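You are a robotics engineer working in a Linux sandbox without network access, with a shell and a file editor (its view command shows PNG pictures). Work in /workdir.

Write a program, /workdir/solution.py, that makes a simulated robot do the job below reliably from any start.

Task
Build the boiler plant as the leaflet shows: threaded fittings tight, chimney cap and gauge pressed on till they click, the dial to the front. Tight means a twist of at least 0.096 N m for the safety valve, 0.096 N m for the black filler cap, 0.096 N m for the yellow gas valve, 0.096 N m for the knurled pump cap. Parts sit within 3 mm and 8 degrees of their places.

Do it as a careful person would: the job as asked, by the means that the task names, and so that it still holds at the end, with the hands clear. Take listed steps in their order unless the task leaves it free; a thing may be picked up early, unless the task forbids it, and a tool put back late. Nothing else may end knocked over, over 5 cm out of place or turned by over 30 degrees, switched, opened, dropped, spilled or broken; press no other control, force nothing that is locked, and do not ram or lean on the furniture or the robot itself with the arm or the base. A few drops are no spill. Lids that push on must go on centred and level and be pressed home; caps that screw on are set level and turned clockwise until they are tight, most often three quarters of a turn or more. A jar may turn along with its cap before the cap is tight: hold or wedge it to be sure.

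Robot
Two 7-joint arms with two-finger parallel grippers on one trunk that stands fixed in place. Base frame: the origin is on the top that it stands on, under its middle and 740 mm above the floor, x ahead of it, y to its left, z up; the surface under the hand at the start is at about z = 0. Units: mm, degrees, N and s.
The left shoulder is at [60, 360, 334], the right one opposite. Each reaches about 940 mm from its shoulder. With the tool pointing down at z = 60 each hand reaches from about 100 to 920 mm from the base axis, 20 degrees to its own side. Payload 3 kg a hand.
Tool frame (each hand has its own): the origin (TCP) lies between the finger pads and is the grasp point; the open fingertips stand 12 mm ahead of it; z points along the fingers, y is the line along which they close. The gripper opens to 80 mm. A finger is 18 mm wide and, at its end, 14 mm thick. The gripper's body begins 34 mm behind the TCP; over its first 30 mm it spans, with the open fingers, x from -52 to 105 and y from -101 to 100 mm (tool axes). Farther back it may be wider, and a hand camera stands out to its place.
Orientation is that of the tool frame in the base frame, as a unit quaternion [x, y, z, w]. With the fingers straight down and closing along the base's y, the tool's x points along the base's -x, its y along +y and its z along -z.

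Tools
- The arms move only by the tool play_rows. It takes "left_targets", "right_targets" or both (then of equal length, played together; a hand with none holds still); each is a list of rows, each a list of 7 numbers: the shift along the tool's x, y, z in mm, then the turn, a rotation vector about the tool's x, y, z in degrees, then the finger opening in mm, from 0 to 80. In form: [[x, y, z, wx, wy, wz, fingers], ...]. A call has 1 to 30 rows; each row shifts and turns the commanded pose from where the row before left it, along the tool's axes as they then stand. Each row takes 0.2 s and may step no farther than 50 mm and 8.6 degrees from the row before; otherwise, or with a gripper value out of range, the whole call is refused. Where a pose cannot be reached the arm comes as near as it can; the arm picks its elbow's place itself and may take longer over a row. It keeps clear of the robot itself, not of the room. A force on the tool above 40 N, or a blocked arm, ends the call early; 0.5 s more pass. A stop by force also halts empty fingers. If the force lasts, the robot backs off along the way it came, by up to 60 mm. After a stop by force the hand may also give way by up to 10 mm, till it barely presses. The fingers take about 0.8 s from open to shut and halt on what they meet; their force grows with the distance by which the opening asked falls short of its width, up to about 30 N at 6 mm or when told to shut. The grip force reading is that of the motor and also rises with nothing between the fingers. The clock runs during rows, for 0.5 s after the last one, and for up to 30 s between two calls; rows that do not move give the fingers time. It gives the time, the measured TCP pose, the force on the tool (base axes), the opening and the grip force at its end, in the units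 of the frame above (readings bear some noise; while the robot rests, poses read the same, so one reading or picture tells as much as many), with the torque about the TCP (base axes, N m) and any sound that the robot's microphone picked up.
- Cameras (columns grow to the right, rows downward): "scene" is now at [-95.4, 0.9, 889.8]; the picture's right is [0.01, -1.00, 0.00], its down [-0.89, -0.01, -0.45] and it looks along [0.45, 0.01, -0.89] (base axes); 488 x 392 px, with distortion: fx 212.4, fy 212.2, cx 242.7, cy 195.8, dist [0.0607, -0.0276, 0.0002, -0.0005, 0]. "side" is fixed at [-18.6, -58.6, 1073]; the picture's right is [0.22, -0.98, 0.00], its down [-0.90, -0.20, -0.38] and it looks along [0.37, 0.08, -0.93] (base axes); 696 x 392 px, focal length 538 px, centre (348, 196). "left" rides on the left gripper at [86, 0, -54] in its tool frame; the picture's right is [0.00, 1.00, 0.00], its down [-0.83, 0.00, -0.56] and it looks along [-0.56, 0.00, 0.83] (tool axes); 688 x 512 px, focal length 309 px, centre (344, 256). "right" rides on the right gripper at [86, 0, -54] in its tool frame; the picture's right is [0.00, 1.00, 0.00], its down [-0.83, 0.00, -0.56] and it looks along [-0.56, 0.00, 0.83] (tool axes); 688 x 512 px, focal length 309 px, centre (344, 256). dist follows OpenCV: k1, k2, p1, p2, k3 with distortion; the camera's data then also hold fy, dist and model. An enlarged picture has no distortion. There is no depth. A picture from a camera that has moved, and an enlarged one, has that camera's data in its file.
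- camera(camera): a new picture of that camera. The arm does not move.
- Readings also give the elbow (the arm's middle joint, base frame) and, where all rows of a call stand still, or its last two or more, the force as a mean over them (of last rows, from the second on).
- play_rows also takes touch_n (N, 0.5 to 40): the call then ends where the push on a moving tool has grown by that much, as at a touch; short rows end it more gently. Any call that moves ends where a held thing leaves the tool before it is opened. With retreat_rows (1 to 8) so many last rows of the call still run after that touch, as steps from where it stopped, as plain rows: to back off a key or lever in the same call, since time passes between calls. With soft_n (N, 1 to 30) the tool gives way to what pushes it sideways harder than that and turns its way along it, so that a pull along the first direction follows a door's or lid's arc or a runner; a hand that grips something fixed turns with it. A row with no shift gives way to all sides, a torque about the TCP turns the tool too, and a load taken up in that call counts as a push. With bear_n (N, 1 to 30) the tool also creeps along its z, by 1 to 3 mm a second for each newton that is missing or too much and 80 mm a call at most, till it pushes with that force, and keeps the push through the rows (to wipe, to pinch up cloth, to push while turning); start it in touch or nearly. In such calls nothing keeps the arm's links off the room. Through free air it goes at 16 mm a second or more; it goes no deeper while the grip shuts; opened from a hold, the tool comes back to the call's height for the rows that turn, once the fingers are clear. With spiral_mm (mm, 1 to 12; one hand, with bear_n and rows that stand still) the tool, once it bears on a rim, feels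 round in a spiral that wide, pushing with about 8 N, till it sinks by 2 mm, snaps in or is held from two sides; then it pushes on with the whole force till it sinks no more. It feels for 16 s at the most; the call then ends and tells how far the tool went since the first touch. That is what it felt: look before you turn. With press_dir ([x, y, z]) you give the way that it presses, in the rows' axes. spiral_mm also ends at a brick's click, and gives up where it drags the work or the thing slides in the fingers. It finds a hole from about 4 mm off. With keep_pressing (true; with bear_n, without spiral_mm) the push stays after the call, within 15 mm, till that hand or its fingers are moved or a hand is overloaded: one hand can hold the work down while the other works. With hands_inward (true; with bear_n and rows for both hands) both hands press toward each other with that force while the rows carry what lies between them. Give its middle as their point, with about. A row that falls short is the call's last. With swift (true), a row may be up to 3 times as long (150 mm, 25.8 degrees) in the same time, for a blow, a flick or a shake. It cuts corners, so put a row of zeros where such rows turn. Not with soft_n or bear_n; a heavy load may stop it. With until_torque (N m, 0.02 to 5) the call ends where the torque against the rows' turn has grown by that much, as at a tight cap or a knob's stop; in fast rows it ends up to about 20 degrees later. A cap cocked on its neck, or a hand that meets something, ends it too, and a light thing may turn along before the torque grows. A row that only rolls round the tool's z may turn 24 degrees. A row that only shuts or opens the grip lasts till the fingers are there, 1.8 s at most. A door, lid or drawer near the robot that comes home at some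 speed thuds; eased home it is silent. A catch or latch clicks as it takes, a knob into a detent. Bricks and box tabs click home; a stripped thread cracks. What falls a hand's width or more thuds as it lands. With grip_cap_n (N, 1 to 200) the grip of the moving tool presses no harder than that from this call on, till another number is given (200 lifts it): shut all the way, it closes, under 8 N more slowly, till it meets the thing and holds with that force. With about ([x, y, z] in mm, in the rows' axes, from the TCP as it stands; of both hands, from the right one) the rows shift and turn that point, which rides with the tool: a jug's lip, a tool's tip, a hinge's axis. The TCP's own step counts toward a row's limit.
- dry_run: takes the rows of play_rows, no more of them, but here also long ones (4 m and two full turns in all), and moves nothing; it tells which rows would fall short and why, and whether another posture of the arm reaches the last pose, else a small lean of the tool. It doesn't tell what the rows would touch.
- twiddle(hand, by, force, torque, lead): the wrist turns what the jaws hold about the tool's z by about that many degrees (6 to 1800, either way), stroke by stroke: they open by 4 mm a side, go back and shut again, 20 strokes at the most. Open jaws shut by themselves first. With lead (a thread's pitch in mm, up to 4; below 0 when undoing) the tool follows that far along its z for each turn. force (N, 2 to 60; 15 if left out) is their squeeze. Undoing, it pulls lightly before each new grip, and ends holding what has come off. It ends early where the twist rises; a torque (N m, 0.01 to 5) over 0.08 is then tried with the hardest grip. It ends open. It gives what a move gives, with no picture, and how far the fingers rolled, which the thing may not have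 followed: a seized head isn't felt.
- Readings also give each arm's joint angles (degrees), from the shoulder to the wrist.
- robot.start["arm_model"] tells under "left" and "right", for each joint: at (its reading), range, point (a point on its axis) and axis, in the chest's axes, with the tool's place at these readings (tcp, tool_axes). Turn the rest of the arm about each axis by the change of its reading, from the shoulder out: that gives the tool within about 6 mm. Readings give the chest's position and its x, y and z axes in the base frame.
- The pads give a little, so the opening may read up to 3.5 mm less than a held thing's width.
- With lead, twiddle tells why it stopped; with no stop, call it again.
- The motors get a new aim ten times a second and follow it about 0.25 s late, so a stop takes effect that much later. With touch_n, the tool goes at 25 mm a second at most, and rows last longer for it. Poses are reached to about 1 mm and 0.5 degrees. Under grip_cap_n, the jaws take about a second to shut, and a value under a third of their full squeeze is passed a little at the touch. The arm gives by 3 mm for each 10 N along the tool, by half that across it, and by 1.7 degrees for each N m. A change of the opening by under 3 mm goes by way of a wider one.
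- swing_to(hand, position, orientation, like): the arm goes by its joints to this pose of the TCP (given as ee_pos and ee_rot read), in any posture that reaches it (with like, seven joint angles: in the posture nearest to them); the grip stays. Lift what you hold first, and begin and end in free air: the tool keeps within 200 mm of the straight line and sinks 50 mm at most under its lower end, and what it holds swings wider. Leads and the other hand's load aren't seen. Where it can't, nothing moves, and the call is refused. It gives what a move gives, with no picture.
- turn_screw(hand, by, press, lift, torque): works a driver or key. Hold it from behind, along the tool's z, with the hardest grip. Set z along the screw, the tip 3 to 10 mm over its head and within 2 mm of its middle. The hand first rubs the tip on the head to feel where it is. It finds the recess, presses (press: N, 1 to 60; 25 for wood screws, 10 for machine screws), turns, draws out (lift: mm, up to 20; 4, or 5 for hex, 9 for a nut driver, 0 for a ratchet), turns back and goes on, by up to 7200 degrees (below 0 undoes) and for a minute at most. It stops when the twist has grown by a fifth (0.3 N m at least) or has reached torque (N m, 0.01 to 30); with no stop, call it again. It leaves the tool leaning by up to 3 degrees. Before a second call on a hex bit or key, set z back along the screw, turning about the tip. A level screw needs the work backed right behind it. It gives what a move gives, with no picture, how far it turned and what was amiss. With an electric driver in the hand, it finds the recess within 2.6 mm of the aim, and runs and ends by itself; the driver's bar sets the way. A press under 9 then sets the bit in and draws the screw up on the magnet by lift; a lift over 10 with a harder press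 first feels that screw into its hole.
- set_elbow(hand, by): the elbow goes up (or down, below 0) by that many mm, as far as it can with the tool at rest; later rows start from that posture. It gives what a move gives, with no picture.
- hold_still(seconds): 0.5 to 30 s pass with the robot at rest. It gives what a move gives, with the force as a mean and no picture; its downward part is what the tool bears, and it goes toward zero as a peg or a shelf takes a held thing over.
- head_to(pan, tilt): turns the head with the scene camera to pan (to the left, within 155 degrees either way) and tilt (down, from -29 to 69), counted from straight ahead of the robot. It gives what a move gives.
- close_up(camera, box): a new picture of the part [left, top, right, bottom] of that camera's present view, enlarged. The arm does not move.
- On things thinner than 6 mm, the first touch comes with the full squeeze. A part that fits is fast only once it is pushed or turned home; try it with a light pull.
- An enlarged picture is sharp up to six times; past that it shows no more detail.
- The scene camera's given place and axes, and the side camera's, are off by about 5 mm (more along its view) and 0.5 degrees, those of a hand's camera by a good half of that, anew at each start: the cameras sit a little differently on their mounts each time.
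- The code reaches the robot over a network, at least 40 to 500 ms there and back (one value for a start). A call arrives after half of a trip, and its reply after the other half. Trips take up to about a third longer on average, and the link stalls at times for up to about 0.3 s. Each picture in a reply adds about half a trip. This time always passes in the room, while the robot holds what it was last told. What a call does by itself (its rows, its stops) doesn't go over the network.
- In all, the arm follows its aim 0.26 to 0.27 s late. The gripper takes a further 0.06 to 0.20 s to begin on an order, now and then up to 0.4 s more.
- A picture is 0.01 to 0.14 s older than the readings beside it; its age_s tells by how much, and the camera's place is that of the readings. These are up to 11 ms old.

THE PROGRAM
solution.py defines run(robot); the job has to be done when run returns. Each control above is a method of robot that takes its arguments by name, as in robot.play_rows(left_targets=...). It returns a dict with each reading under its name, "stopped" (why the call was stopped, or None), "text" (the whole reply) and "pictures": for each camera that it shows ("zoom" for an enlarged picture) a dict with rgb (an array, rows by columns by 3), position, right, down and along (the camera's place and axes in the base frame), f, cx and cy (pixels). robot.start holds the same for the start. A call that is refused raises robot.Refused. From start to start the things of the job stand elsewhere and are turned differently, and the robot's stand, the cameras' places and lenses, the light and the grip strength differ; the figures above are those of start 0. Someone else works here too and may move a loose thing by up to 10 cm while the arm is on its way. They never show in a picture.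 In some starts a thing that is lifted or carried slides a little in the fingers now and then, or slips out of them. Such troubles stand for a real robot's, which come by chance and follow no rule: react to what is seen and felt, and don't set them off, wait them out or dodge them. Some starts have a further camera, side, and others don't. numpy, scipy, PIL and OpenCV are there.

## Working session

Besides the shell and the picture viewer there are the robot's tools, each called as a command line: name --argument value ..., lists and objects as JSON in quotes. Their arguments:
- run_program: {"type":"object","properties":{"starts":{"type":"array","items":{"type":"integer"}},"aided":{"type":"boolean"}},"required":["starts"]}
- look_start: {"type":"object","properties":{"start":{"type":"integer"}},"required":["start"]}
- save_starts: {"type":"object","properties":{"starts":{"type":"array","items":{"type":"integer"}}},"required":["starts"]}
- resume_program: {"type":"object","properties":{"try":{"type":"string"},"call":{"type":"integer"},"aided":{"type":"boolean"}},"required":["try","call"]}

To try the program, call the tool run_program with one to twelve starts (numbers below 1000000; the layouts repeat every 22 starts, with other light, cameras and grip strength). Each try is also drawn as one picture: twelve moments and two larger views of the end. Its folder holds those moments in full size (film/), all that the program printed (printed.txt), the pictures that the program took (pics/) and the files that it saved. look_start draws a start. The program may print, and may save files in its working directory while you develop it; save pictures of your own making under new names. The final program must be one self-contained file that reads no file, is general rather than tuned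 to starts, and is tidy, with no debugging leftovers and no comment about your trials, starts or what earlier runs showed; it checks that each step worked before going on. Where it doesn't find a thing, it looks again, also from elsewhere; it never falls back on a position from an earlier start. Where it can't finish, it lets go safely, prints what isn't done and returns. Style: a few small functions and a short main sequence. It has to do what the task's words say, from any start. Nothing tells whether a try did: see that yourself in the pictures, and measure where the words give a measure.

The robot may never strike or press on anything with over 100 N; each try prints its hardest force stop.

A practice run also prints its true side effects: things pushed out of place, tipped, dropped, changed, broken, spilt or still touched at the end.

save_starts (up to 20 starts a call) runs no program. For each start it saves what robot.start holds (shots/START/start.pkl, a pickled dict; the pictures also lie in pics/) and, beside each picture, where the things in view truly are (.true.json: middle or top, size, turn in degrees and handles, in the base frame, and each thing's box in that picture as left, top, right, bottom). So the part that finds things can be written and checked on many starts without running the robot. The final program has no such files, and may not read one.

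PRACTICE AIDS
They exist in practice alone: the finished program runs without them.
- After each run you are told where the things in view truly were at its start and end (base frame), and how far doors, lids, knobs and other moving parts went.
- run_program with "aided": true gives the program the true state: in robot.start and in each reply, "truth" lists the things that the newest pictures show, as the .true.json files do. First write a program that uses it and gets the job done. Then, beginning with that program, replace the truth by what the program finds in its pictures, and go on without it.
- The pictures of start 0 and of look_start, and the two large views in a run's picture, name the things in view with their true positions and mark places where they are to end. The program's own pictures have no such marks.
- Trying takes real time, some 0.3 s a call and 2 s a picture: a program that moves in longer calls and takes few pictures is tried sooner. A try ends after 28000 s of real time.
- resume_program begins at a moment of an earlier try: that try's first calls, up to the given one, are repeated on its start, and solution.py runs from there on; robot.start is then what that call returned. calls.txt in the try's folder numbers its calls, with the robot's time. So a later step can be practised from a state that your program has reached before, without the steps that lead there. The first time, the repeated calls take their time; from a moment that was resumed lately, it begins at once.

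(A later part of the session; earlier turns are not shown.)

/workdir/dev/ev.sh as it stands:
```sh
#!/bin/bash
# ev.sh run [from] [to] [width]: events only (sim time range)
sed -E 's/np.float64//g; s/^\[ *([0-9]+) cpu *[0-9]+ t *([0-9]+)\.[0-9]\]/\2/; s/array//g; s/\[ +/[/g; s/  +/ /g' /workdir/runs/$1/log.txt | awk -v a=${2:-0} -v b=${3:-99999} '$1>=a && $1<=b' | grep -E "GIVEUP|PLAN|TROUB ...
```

```bash
cd /workdir && for n in 10 11 12 13 15 17; do echo "== $n"; dev/ev.sh 026_start$n 0 9999 100 | grep -v "PLAN.*\(bedplate\|saddle'\)\|spiral" | awk '/DRY/{c++; if(c>4) next} {print}' | head -30; done; for n in 1 2 3 4 7 10 11 13 15 17; do echo "-- $n: $(grep -c ' stroke ' runs/026_start$n/log.txt) $(grep ' stroke ' runs/026_start$n/log.txt | tail -7 | sed -E 's/.*stroke ([0-9]+) ([-0-9.]+) T ([-0-9.]+) .* ([0-9])$/\2:\3:\4/' | tr '\n' ' ')"; done; grep -h "sits pump cap\|NOT pump cap" runs/026_start*/log.txt | cut -c22-120
```

```text
== 10
20 PLAN safety valve 3.70 left 13.80 29.80 lean 0 ['H']
589 PLAN wing valve 10.17 left 12.20 28.20 lean 5 ['pump']
670 PLAN pump cap 10.42 left 23.40 39.40 lean 15 ['pump']
740 PLAN pump cap 16.75 left 23.40 28.40 lean 40 21
1093 margin 0.14 True 12.22 24.6
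1098 margin 0.17 True 12.53 24.8
1104 margin 0.20 True 16.25 24.7
1109 margin 0.25 False 20.68 25.0
== 11
23 PLAN gas valve 5.07 left 23.40 39.40 lean 0 ['H']
76 PLAN pump ram 4.22 right 16 32 lean 5 ['H']
633 PLAN wing valve 11.16 left 12.20 28.20 lean 10 ['pump']
684 TROUBLE the wing valve has slid too far in the fingers
704 PLAN wing valve 10.70 left 12.20 28.20 lean 10 ['pump']
748 TROUBLE the wing valve has slid too far in the fingers
770 PLAN wing valve 10.86 left 12.20 28.20 lean 5 ['pump']
844 PLAN pump cap 10.37 left 23.40 39.40 lean 15 ['pump']
919 PLAN pump cap 17.67 left 23.40 28.40 lean 40 18
1314 margin 0.14 True 5.84 27.9
1319 margin 0.17 True 7.12 28.5
1324 margin 0.20 True 7.76 27.7
1330 margin 0.25 False 17.48 27.6
== 12
20 PLAN gas valve 5.00 left 23.40 39.40 lean 0 ['H']
82 PLAN white pipe 3.73 right 11.90 27.90 lean 1 []
352 PLAN pump 23.10 left 37.70 44.70 lean 65 []
352 DRY left 23 0 [181. 420. 44.] (row 23: meet the robot's body; 8.0 mm and 0.0 degrees; no clear p
352 DRY left 26 70 [181. 420. 44.] (row 26: meet the robot's body; 6.0 mm and 0.0 degrees; no clear 
352 DRY left 15 150 [181. 420. 44.] (row 15: meet the robot's body; 6.0 mm and 0.0 degrees; no clear
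352 PLAN pump 26.67 left 23.60 39.60 lean 45 []
368 TROUBLE the hand met something on its way to the pump
380 PLAN pump 26.64 left 23.60 39.60 lean 45 []
396 TROUBLE the hand met something on its way to the pump
407 PLAN pump 27.63 left 23.60 39.60 lean 45 []
424 TROUBLE the hand met something on its way to the pump
436 PLAN pump 28.00 left 23.60 39.60 lean 45 []
447 DRY left 20 0 [355. 368. 37.] (row 18: meet the robot's body; 8.0 mm and 4.0 degrees; another po
447 PLAN pump 30.94 right 37.70 44.70 lean 30 []
470 TROUBLE the fingers did not close on the pump as they should
488 NOGRASP pump [169. 451. 24.]
488 GIVEUP pump
638 PLAN wing valve 19.42 left 12.20 28.20 lean 45 ['pump']
724 PLAN pump cap 15.15 left 23.40 39.40 lean 50 ['pump']
808 PLAN pump cap 15.15 left 23.40 28.40 lean 45 39
== 13
18 PLAN gas valve 5.70 left 23.40 39.40 lean 0 ['H']
72 PLAN blue pipe 3.05 right 11.90 27.90 lean 0 ['H']
250 DRY right 19 0 [346. 434. 36.] (row 15: the arm is stretched; 87.0 mm and 8.0 degrees; no clear 
250 DRY right 19 70 [346. 434. 36.] (row 17: the arm is stretched; 7.0 mm and 0.0 degrees; no clear 
250 DRY right 18 150 [346. 434. 36.] (row 16: the arm is stretched; 7.0 mm and 0.0 degrees; no clear
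250 DRY left 22 0 [346. 434. 36.] (row 14: meet the robot's body; 8.0 mm and 8.0 degrees; another po
550 PLAN wing valve 12.24 right 12.20 28.20 lean 5 ['pump']
628 PLAN pump cap 10.51 left 23.40 39.40 lean 15 ['pump']
697 PLAN pump cap 17.04 left 23.40 28.40 lean 40 21
1029 margin 0.14 True 2.01 32.6
1033 margin 0.17 True 0.79 32.2
1038 margin 0.20 False 20.97 31.8
== 15
17 PLAN wing valve 21.78 right 12.20 28.20 lean 40 []
55 NOGRASP yellow pipe [291. -161. 12.]
55 TROUBLE the yellow pipe cannot be moved aside
65 PLAN white pipe 6.77 left 11.90 27.90 lean 13 ['H']
118 PLAN blue pipe 3.05 right 11.90 27.90 lean 0 []
161 NOGRASP yellow pipe [291. -160. 12.]
161 TROUBLE the yellow pipe cannot be moved aside
168 NOGRASP yellow pipe [291. -160. 12.]
168 TROUBLE the yellow pipe cannot be moved aside
527 NOGRASP safety valve [183. -335. 12.]
563 NOGRASP safety valve [183. -335. 12.]
599 NOGRASP safety valve [183. -335. 12.]
635 NOGRASP safety valve [183. -335. 12.]
671 NOGRASP safety valve [183. -335. 12.]
671 GIVEUP safety valve
936 PLAN wing valve 10.95 right 12.20 28.20 lean 1 []
992 PLAN wing valve 17.71 left 12.20 28.20 lean 54 []
1033 PLAN wing valve 11.21 right 12.20 28.20 lean 5 ['pump']
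1105 PLAN pump cap 11.46 right 23.40 39.40 lean 15 ['pump']
== 17
24 NOGRASP burner [219. 269. 34.]
24 TROUBLE the burner cannot be moved aside
31 PLAN safety valve 3.69 left 13.80 29.80 lean 0 ['H']
80 PLAN dome 6.55 right 30 46 lean 11 []
117 PLAN yellow pipe 9.04 right 11.40 27.40 lean 14 []
154 PLAN white pipe 5.41 left 68.90 80.00 lean 0 ['H']
210 NOGRASP burner [220. 269. 34.]
210 TROUBLE the burner cannot be moved aside
216 NOGRASP burner [219. 269. 34.]
216 TROUBLE the burner cannot be moved aside
229 DRY right 18 0 [330. 384. 42.] (row 16: meet the other arm; 10.0 mm and 1.0 degrees; another pos
229 DRY right 17 70 [330. 384. 42.] (row 14: meet the other arm; 3.0 mm and 0.0 degrees; another pos
229 DRY right 17 150 [330. 384. 42.] (row 14: meet the other arm; 4.0 mm and 0.0 degrees; another po
229 DRY right 18 0 [330. 384. 49.] (row 15: meet the other arm; 5.0 mm and 0.0 degrees; another post
666 PLAN wing valve 16.68 right 12.20 19.20 lean 25 ['pump']
722 PLAN pump cap 10.77 left 23.40 39.40 lean 10 ['pump']
788 PLAN pump cap 18.57 left 23.40 28.40 lean 30 21
1109 margin 0.14 True 12.74 35.9
1113 margin 0.17 True 11.51 35.6
1118 margin 0.20 True 13.61 36.1
1123 margin 0.25 False 20.74 36.1
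-- 1: 70 20.80:-0.02:0 21.17:0.01:0 20.84:0.00:0 20.78:0.10:0 17.75:-0.11:1 6.53:-0.02:2 6.00:-0.08:3 
-- 2: 82 18.44:-0.04:0 18.01:-0.01:0 17.88:0.04:0 18.10:0.12:0 8.35:-0.03:1 1.60:-0.09:2 2.80:-0.06:3 
-- 3: 82 18.10:-0.01:0 18.07:-0.01:0 17.70:-0.01:0 17.96:0.06:0 18.11:0.06:1 1.23:-0.08:2 4.44:-0.16:3 
-- 4: 70 21.09:-0.04:0 21.12:0.01:0 20.98:0.03:0 20.94:0.11:0 20.74:0.05:1 2.64:-0.06:2 0.84:0.01:3 
-- 7: 82 18.10:0.01:0 17.70:0.00:0 17.83:0.00:0 18.14:0.13:0 17.77:0.04:1 0.54:-0.14:2 2.15:-0.03:3 
-- 10: 71 20.90:-0.02:0 20.66:-0.03:0 21.18:-0.03:0 20.60:0.00:0 17.36:-0.05:1 11.92:-0.05:2 11.75:-0.03:3 
-- 11: 82 18.23:-0.03:0 17.80:-0.01:0 17.81:-0.05:0 17.98:0.08:0 10.07:-0.02:1 5.42:-0.08:2 5.52:-0.07:3 
-- 13: 71 21.25:0.12:2 20.90:0.05:2 21.09:-0.02:2 20.92:-0.03:2 21.04:0.01:2 20.95:0.05:2 1.54:-0.01:3 
-- 15: 0 
-- 17: 70 21.26:0.00:0 20.93:0.01:0 21.05:0.02:0 20.74:0.02:0 20.99:0.01:1 10.58:-0.05:2 10.76:-0.11:3 
] sits pump cap 0.39 [-0.08 -0.09  4.49] [-0.59  0.24  0.  ]
] sits pump cap 0.41 [0.13 0.18 4.59] [-0.13 -0.09  0.  ]
] sits pump cap 0.43 [ 0.07 -0.03  4.41] [-0.34 -0.2   0.  ]
] sits pump cap 0.28 [-0.07  0.18  4.87] [ 0.2   0.27 -0.  ]
] sits pump cap 0.50 [-0.04  0.02  4.47] [0.57 0.68 0.  ]
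] sits pump cap 0.43 [ 0.05 -0.24  4.75] [-0.72  0.06 -0.  ]
] sits pump cap 0.44 [ 0.13 -0.08  4.42] [-0.52 -0.6   0.  ]
] sits pump cap 0.43 [-0.06  0.02  4.64] [-0.14  0.08 -0.  ]
] sits pump cap 0.41 [ 0.01 -0.06  4.66] [-0.29 -0.52 -0.  ]
] sits pump cap 0.39 [-0.14  0.17  4.55] [0.66 0.15 0.  ]
```

```bash
cd /workdir && cat dev/raw.sh; grep -h "sight wing\|gripped wing\|hover wing\|lowered wing\|spiral wing\|sits wing\|NOT wing\|PLAN wing\|slid" runs/026_start{0,11,3,17}/log.txt | sed -E 's/^\[[^]]*\] //; s/ +/ /g' | cut -c1-170; grep " stroke " runs/026_start13/log.txt | sed -E 's/.*stroke ([0-9]+) ([-0-9.]+) T ([-0-9.]+) .* ([0-9])$/\1:\2:\4/' | awk -F: '$3!=l{print; l=$3}'
```

```text
#!/bin/bash
# raw.sh run from to [width]
sed -E 's/np.float64//g; s/^\[ *([0-9]+) cpu *[0-9]+ t *([0-9]+)\.[0-9]\]/\2/; s/array//g; s/\[ +/[/g; s/  +/ /g; s/ T \[[^]]*\]//; s/, .press_dir.: [^}]*//' /workdir/runs/$1/log.txt | awk -v a=$2 -v b=$3 '$1>=a && $1<=b' | cut -c1-${4:-150}
PLAN wing valve 16.01 left 12.20 28.20 [ 1.12 1.28 22.49] lean 20 ['pump']
hover wing valve 0.47 139.00 d[ 0.41 -0.16 0.18] tilt 0.1 yaw -0.0
gripped wing valve 11.3 12.20 -0.08 0.91 0.17 30.6
sight wing valve 0.47 112 2 1 [ 1.08 -0.04 -0.62] [-0.23 -0.46 0.24] | 0.51 d[0.09 1. 0.1 ] tilt 0.0 yaw 0.2
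sight wing valve 0.46 111 2 1 [-0.25 0.15 -0.11] [-0.1 0.23 0.17] | 0.44 d[ 0.15 -0.05 0.02] tilt 0.0 yaw 0.0
TROUBLE the wing valve has slid too far in the fingers
PLAN wing valve 16.32 left 12.20 28.20 [ 2.85 2.68 21.79] lean 15 ['pump']
hover wing valve 0.49 136.00 d[-0.35 -0.34 0.06] tilt 0.1 yaw -0.0
gripped wing valve 11.3 12.20 -0.39 -0.55 -0.55 29.6
sight wing valve 0.44 119 2 1 [-0.07 -0.21 -0.03] [-1.28 -0.5 0.55] | 0.42 d[ 0.05 -0.01 0.08] tilt 0.1 yaw 0.1
sight wing valve 0.39 140 2 1 [ 0.02 -0.07 -0.36] [ 0.05 -0.01 -0.15] | 0.40 d[-0.03 -0.02 0.03] tilt 0.1 yaw 0.1
TROUBLE the wing valve has slid too far in the fingers
PLAN wing valve 11.16 left 12.20 28.20 [-0.28 4.68 21.83] lean 10 ['pump']
hover wing valve 0.40 137.00 d[-0.16 0.48 0.16] tilt 0.1 yaw -0.0
gripped wing valve 11.1 12.20 -0.75 -0.05 -0.82 28.3
sight wing valve 0.50 107 2 1 [-0.7 -0.18 0.41] [-0.06 0.15 0.14] | 0.46 d[-0.88 -0.76 0.31] tilt 0.1 yaw -0.1
sight wing valve 0.51 108 2 1 [-0.33 0.06 -0.53] [-0.16 -0.16 0.13] | 0.44 d[-0.1 -0.07 0.29] tilt 0.1 yaw 0.0
TROUBLE the wing valve has slid too far in the fingers
PLAN wing valve 10.70 left 12.20 28.20 [ 0.4 -1.56 22.37] lean 10 ['pump']
hover wing valve 0.42 136.00 d[-0.22 0.01 0.08] tilt 0.1 yaw -0.0
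gripped wing valve 11.4 12.20 0.40 -0.25 -1.47 28.1
sight wing valve 0.47 110 2 1 [-1.53 -0.05 0.37] [-0.03 0.61 -0.05] | 0.44 d[0.37 0.23 0.14] tilt 0.1 yaw 0.1
sight wing valve 0.48 119 2 1 [-0.06 -0.18 0.37] [ 0.01 -0.13 -0.03] | 0.46 d[ 0.12 0.01 -0.05] tilt 0.1 yaw -0.0
TROUBLE the wing valve has slid too far in the fingers
PLAN wing valve 10.86 left 12.20 28.20 [-1.06 5.38 22.07] lean 5 ['pump']
hover wing valve 0.47 133.00 d[0.04 0.32 0.01] tilt 0.1 yaw -0.0
gripped wing valve 11.2 12.20 0.07 0.73 -0.84 27.7
sight wing valve 0.45 220 2 9 [-0.93 0.61 0.01] [-0.05 0.93 0.02] | 0.47 d[-0.26 0.25 -0.54] tilt 0.1 yaw -0.2
sight wing valve 0.50 212 2 1 [-0.15 -0.26 0.08] [ 0.05 -0.14 -0.06] | 0.44 d[ 0.04 -0. -0.09] tilt 0.1 yaw -0.0
lowered wing valve [-0.29 -0.35 -0.08]
sits wing valve 0.48 [-0.23 -0.1 -0.43] [-0.12 -0.22 0. ]
PLAN wing valve 12.15 right 12.20 28.20 [-8.92 0.76 17.18] lean 4 []
hover wing valve 0.53 127.00 d[0.03 0.13 0.14] tilt 0.1 yaw 0.0
gripped wing valve 10.9 12.20 -0.20 0.20 -1.08 34.9
PLAN wing valve 22.45 left 12.20 28.20 [-9.32 0.81 19.53] lean 49 []
hover wing valve 0.39 142.00 d[ 0.02 -0.1 0.39] tilt 0.0 yaw 0.0
gripped wing valve 11.2 12.20 0.73 0.20 -0.31 34.6
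PLAN wing valve 11.36 right 12.20 28.20 [-5.48 0.23 22.07] lean 5 ['pump']
hover wing valve 0.37 124.00 d[ 1.67 0.92 -0.42] tilt 0.0 yaw -0.0
gripped wing valve 11.5 12.20 0.02 -0.31 0.19 34.9
sight wing valve 0.47 189 2 9 [-0.33 -0.78 -0.52] [-0.45 -0.26 -0.08] | 0.52 d[-0.05 -0.58 0.46] tilt 0.0 yaw 0.1
sight wing valve 0.45 180 2 1 [-0.04 -0.1 -0.25] [ 0.23 0.31 -0.02] | 0.48 d[-0.09 0.2 0.31] tilt 0.1 yaw 0.2
lowered wing valve [0.06 0.45 6.18]
spiral wing valve [ 2.06 -1.45 0.38]
sits wing valve 0.49 [ 0.47 -0.12 -0.11] [ 0.02 -0.38 0. ]
PLAN wing valve 16.68 right 12.20 19.20 [ 1.3 1.19 24.29] lean 25 ['pump']
hover wing valve 0.51 138.00 d[0.44 0.24 0.24] tilt 0.1 yaw 0.0
gripped wing valve 11.1 12.20 0.29 -0.09 -0.16 35.8
sight wing valve 0.48 189 2 9 [-1.32 0.33 -0.56] [ 1. 0.53 -0.87] | 0.46 d[0.44 0.84 0.15] tilt 0.1 yaw 0.2
sight wing valve 0.47 188 2 1 [ 0.14 -0.02 0.31] [ 0.28 0.19 -0.29] | 0.47 d[ 0.21 -0.03 -0.13] tilt 0.1 yaw -0.0
lowered wing valve [-0.2 -0.34 0.04]
sits wing valve 0.47 [-0.01 -0.38 -0.28] [-0.06 -0.13 -0. ]
5:20.43:1
33:20.41:2
70:1.54:3
```

```bash
cd /workdir && dev/raw.sh 026_start12 340 372 190; cat dev/v4.py
```

```text
340 play l 5 [357.6 37.8 245.7] F [0.3 -1.1 0.2] w 61.6 
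340 travel left 2.70 0.38 [81. -17. -36. 150. -10. 39. -21.]
340 view 49 left f 465 [331.03 130.97 290.03]
344 play l 16 [440.6 0.7 228. ] F [-0.3 0.6 -0.5] w 61.6 
344 travel left 3.44 0.11 [81. 15. -44. 118. 23. 69. -155.]
344 view 50 left f 458 [544.82 3.57 250.11]
344 sits boiler 0.37 [0.53 -0.18 0.41] [0.03 0.01 0.05]
344 CHECKPOINT 210 boiler True rss 254
349 play l 17 [297.5 517. 170.3] F [-0.2 -0.3 0.9] w 61.6 
349 travel left 4.26 0.58 [31. -24. -66. 154. -23. 70. -163.]
349 view 51 left f 945 [389.26 571.81 173.3 ]
352 play l 12 [125.6 646.2 212.1] F [0.4 0.6 0.4] w 61.6 
352 travel left 1.35 0.31 [-17. -41. -68. 153. -21. 74. -134.]
352 view 52 left f 1208 [96.08 748.47 214.28]
352 choose pump [177.29 450.59 24.35] tilt 0 0.52 1.13 0.17 t0 | 0.09 1.01 0.17 t20 | 0.09 0.86 0.02 t106
352 inspect pump 0.52 0.17 [177. 451. 24.] tilt 0 d[-0.22 -0.42 -0.77] tilt 0.9 yaw -0.1
352 PLAN pump 23.10 left 37.70 44.70 [29.03 10.08 43.67] lean 65 []
352 DRY left 23 0 [181. 420. 44.] (row 23: meet the robot's body; 8.0 mm and 0.0 degrees; no clear posture reaches the last pose from here; it does with the tool
352 DRY left 26 70 [181. 420. 44.] (row 26: meet the robot's body; 6.0 mm and 0.0 degrees; no clear posture reaches the last pose from here; it does with the tool
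352 DRY left 15 150 [181. 420. 44.] (row 15: meet the robot's body; 6.0 mm and 0.0 degrees; no clear posture reaches the last pose from here; it does with the tool
352 PLAN pump 26.67 left 23.60 39.60 [11.09 1.77 27.5 ] lean 45 []
363 play l 26 [181.4 465.5 54.1] F [0.4 -0.2 -0.3] w 39.6 
363 travel left 1.78 0.24 [-18. 8. -34. 168. 28. 52. -3.]
363 view 53 left f 452 [177.69 441.31 156.93]
363 hover pump 0.51 508.00 d[-0.25 -0.36 0.02] tilt 0.3 yaw -0.0
365 play l 3 [180.6 461.6 51.8] F [-0.4 -0.5 -0.7] w 39.6 
367 play l 9 {'touch_n': 5} [178.4 443.8 33.5] F [0.1 1.2 0.5] w 39.6 row 8: touch; 
368 play l 3 [182.7 470.3 61.2] F [0. -0.1 -0.3] w 39.6 
368 TROUBLE the hand met something on its way to the pump
368 CHECKPOINT 226 pump False rss 260
# v4.py out run:idx[:name] ... : views with believed outlines
import sys; sys.path.insert(0,'/workdir/dev')
from lib import *
boot(0); ims=[]
for spec in sys.argv[2:]:
    run,k,*names=spec.split(':')
    v=load_view(f'/workdir/runs/{run}/views/{int(k):04d}.pkl'); v.arm.mount=v.mount
    for t in FURNITURE+PARTS: t.pose=v.world[t.name]
    for s,n,h,p in v.load:
        if n: BY[n].pose=p@h
    im=draw(v,[BY[n.replace('_',' ')] for n in names]) if names else v.rgb
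    im=cv2.convertScaleAbs(cv2.resize(im,(372,279),interpolation=cv2.INTER_AREA),alpha=1.3); cv2.putText(im,run[4:]+' '+k,(3,14),0,0.5,(0,255,255),1); ims.append(im)
c=min(4,len(ims))
while len(ims)%c: ims.append(ims[0]*0)
cv2.imwrite(sys.argv[1],np.vstack([np.hstack(ims[i:i+c]) for i in range(0,len(ims),c)])[...,::-1])
```

```bash
cd /workdir && export OMP_NUM_THREADS=1; grep -n "view\|SEARCH" runs/026_start0/log.txt | awk -F't' '{print}' | sed -E 's/^[0-9]+:\[ *[0-9]+ cpu *[0-9]+ t *([0-9]+)\.[0-9]\]/\1/' | awk '$1>130 && $1<280' | cut -c1-40 | tr '\n' ';'; python3 dev/v4.py tmp/a.png 026_start12:51:pump 026_start12:52:pump 026_start12:53:pump 026_start0:20 026_start0:21 026_start0:22 026_start0:32 026_start0:33
```

```text
133 view 11 right f 905 [393.28  -3.47 1;139 view 12 right f 909 [ 578.97 -110.94;152 view 13 left f 654 [418.02 -11.29 12;179 view 14 right f 309 [ 548.87 -171.54;184 view 15 right f 309 [233.7    0.73 2;193 view 16 right f 309 [525.75 143.67 2;199 view 17 right f 309 [ 379.58 -206.19;203 view 18 right f 309 [ 570.31 -392.51;209 view 19 right f 309 [ 373.65 -164.36;218 view 20 right f 309 [ 597.17 -153.59;223 view 21 right f 309 [ 432.61 -380.08;228 view 22 right f 309 [338.55 -87.56 2;228 SEARCHED white pipe [ 475. -224.    ;233 view 23 right f 904 [ 394.11 -227.67;238 view 24 right f 925 [ 547.96 -372.  ;271 view 25 right f 909 [ 580.38 -277.85;277 view 26 right f 909 [ 395.28 -168.78;Traceback (most recent call last):
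  File "/workdir/dev/v4.py", line 8, in <module>
    for t in FURNITURE+PARTS: t.pose=v.world[t.name]
                                     ~~~~~~~^^^^^^^^
KeyError: 'filler cap'
```

View /workdir/tmp/a.png

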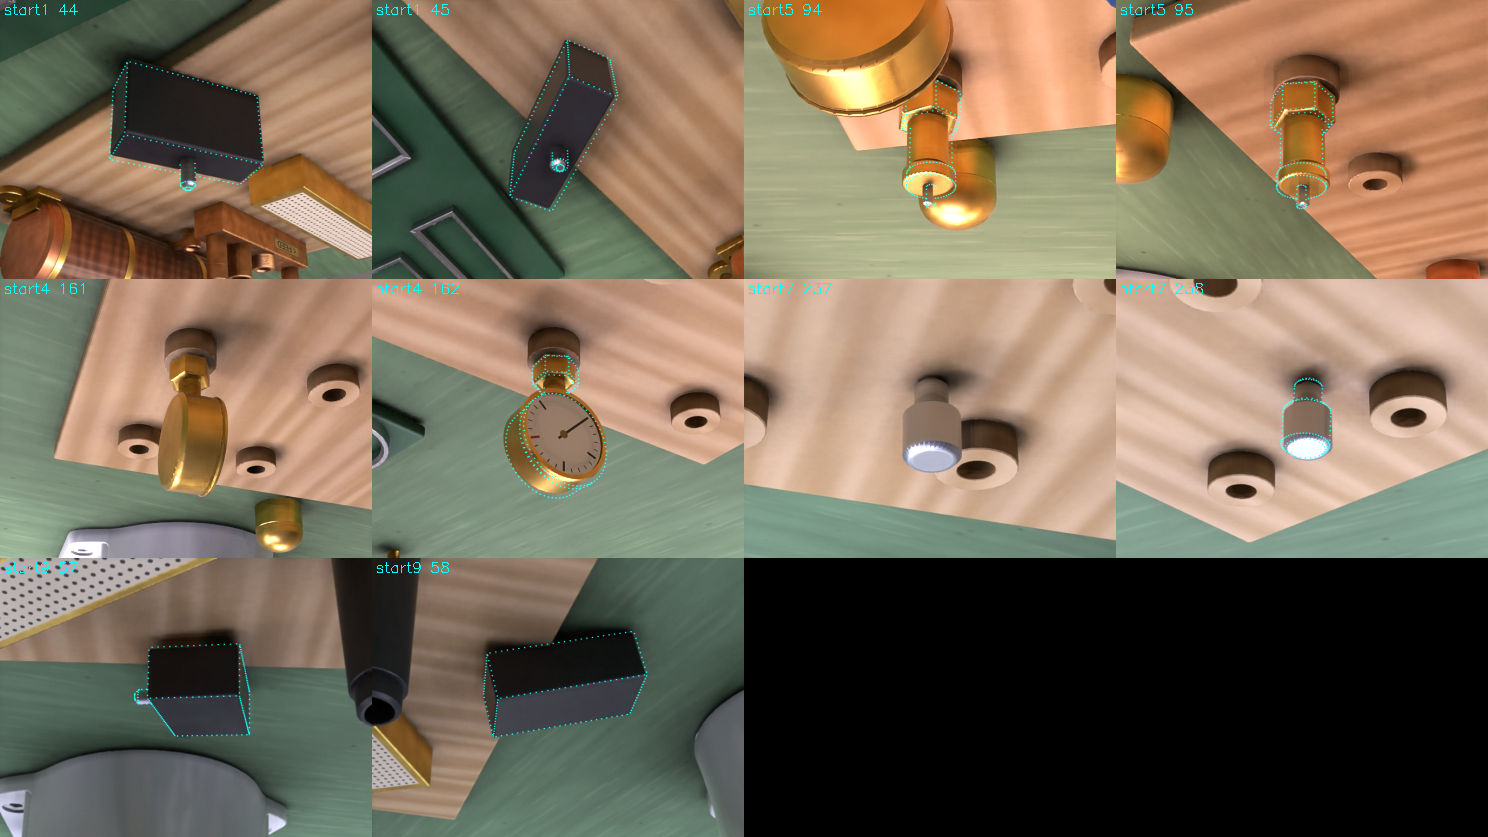

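```bash
cd /workdir && export OMP_NUM_THREADS=1; sed -i 's/t.pose=v.world\[t.name\]/t.pose=v.world.get(t.name)/' dev/v4.py; rm tmp/a.png; python3 dev/v4.py tmp/a.png 026_start12:51:pump 026_start12:52:pump 026_start12:53:pump 026_start0:12:white_pipe 026_start0:13:white_pipe 026_start0:23:white_pipe 026_start0:24:white_pipe 026_start0:26:white_pipe; dev/raw.sh 026_start0 150 167 170
```

```text
152 play l 23 [501.3 -33. 64.6] F [-1.1 -0.2 -0.2] w 80.0 
152 travel left 1.40 0.09 [9. 37. 32. 116. -33. 36. 49.]
152 view 13 left f 654 [418.02 -11.29 124.84]
152 hover white pipe 0.49 248.00 d[0.15 -1.4 -0.08] tilt 0.2 yaw 0.3
155 play l 4 [499.6 -31.9 57.1] F [-0.8 -0.7 0.1] w 80.0 
157 play l 8 {'touch_n': 5} [501. -32.9 29.9] F [-0.1 -0.1 -0.5] w 80.0 
159 play l 1 [501. -33. 30.] F [0.5 0.5 -0.2] w 68.6 
159 gripped white pipe 68.6 68.90 0.45 0.35 0.67 29.8
162 play l 8 {'touch_n': 12} [501.2 -32.2 54.7] F [0.4 0.5 0.2] w 68.6 
166 play l 10 [475.8 -223.8 69.2] F [1. -0.2 0. ] w 0.1 row 10: the held thing left the tool; 
166 TROUBLE the white pipe is not where it was
```

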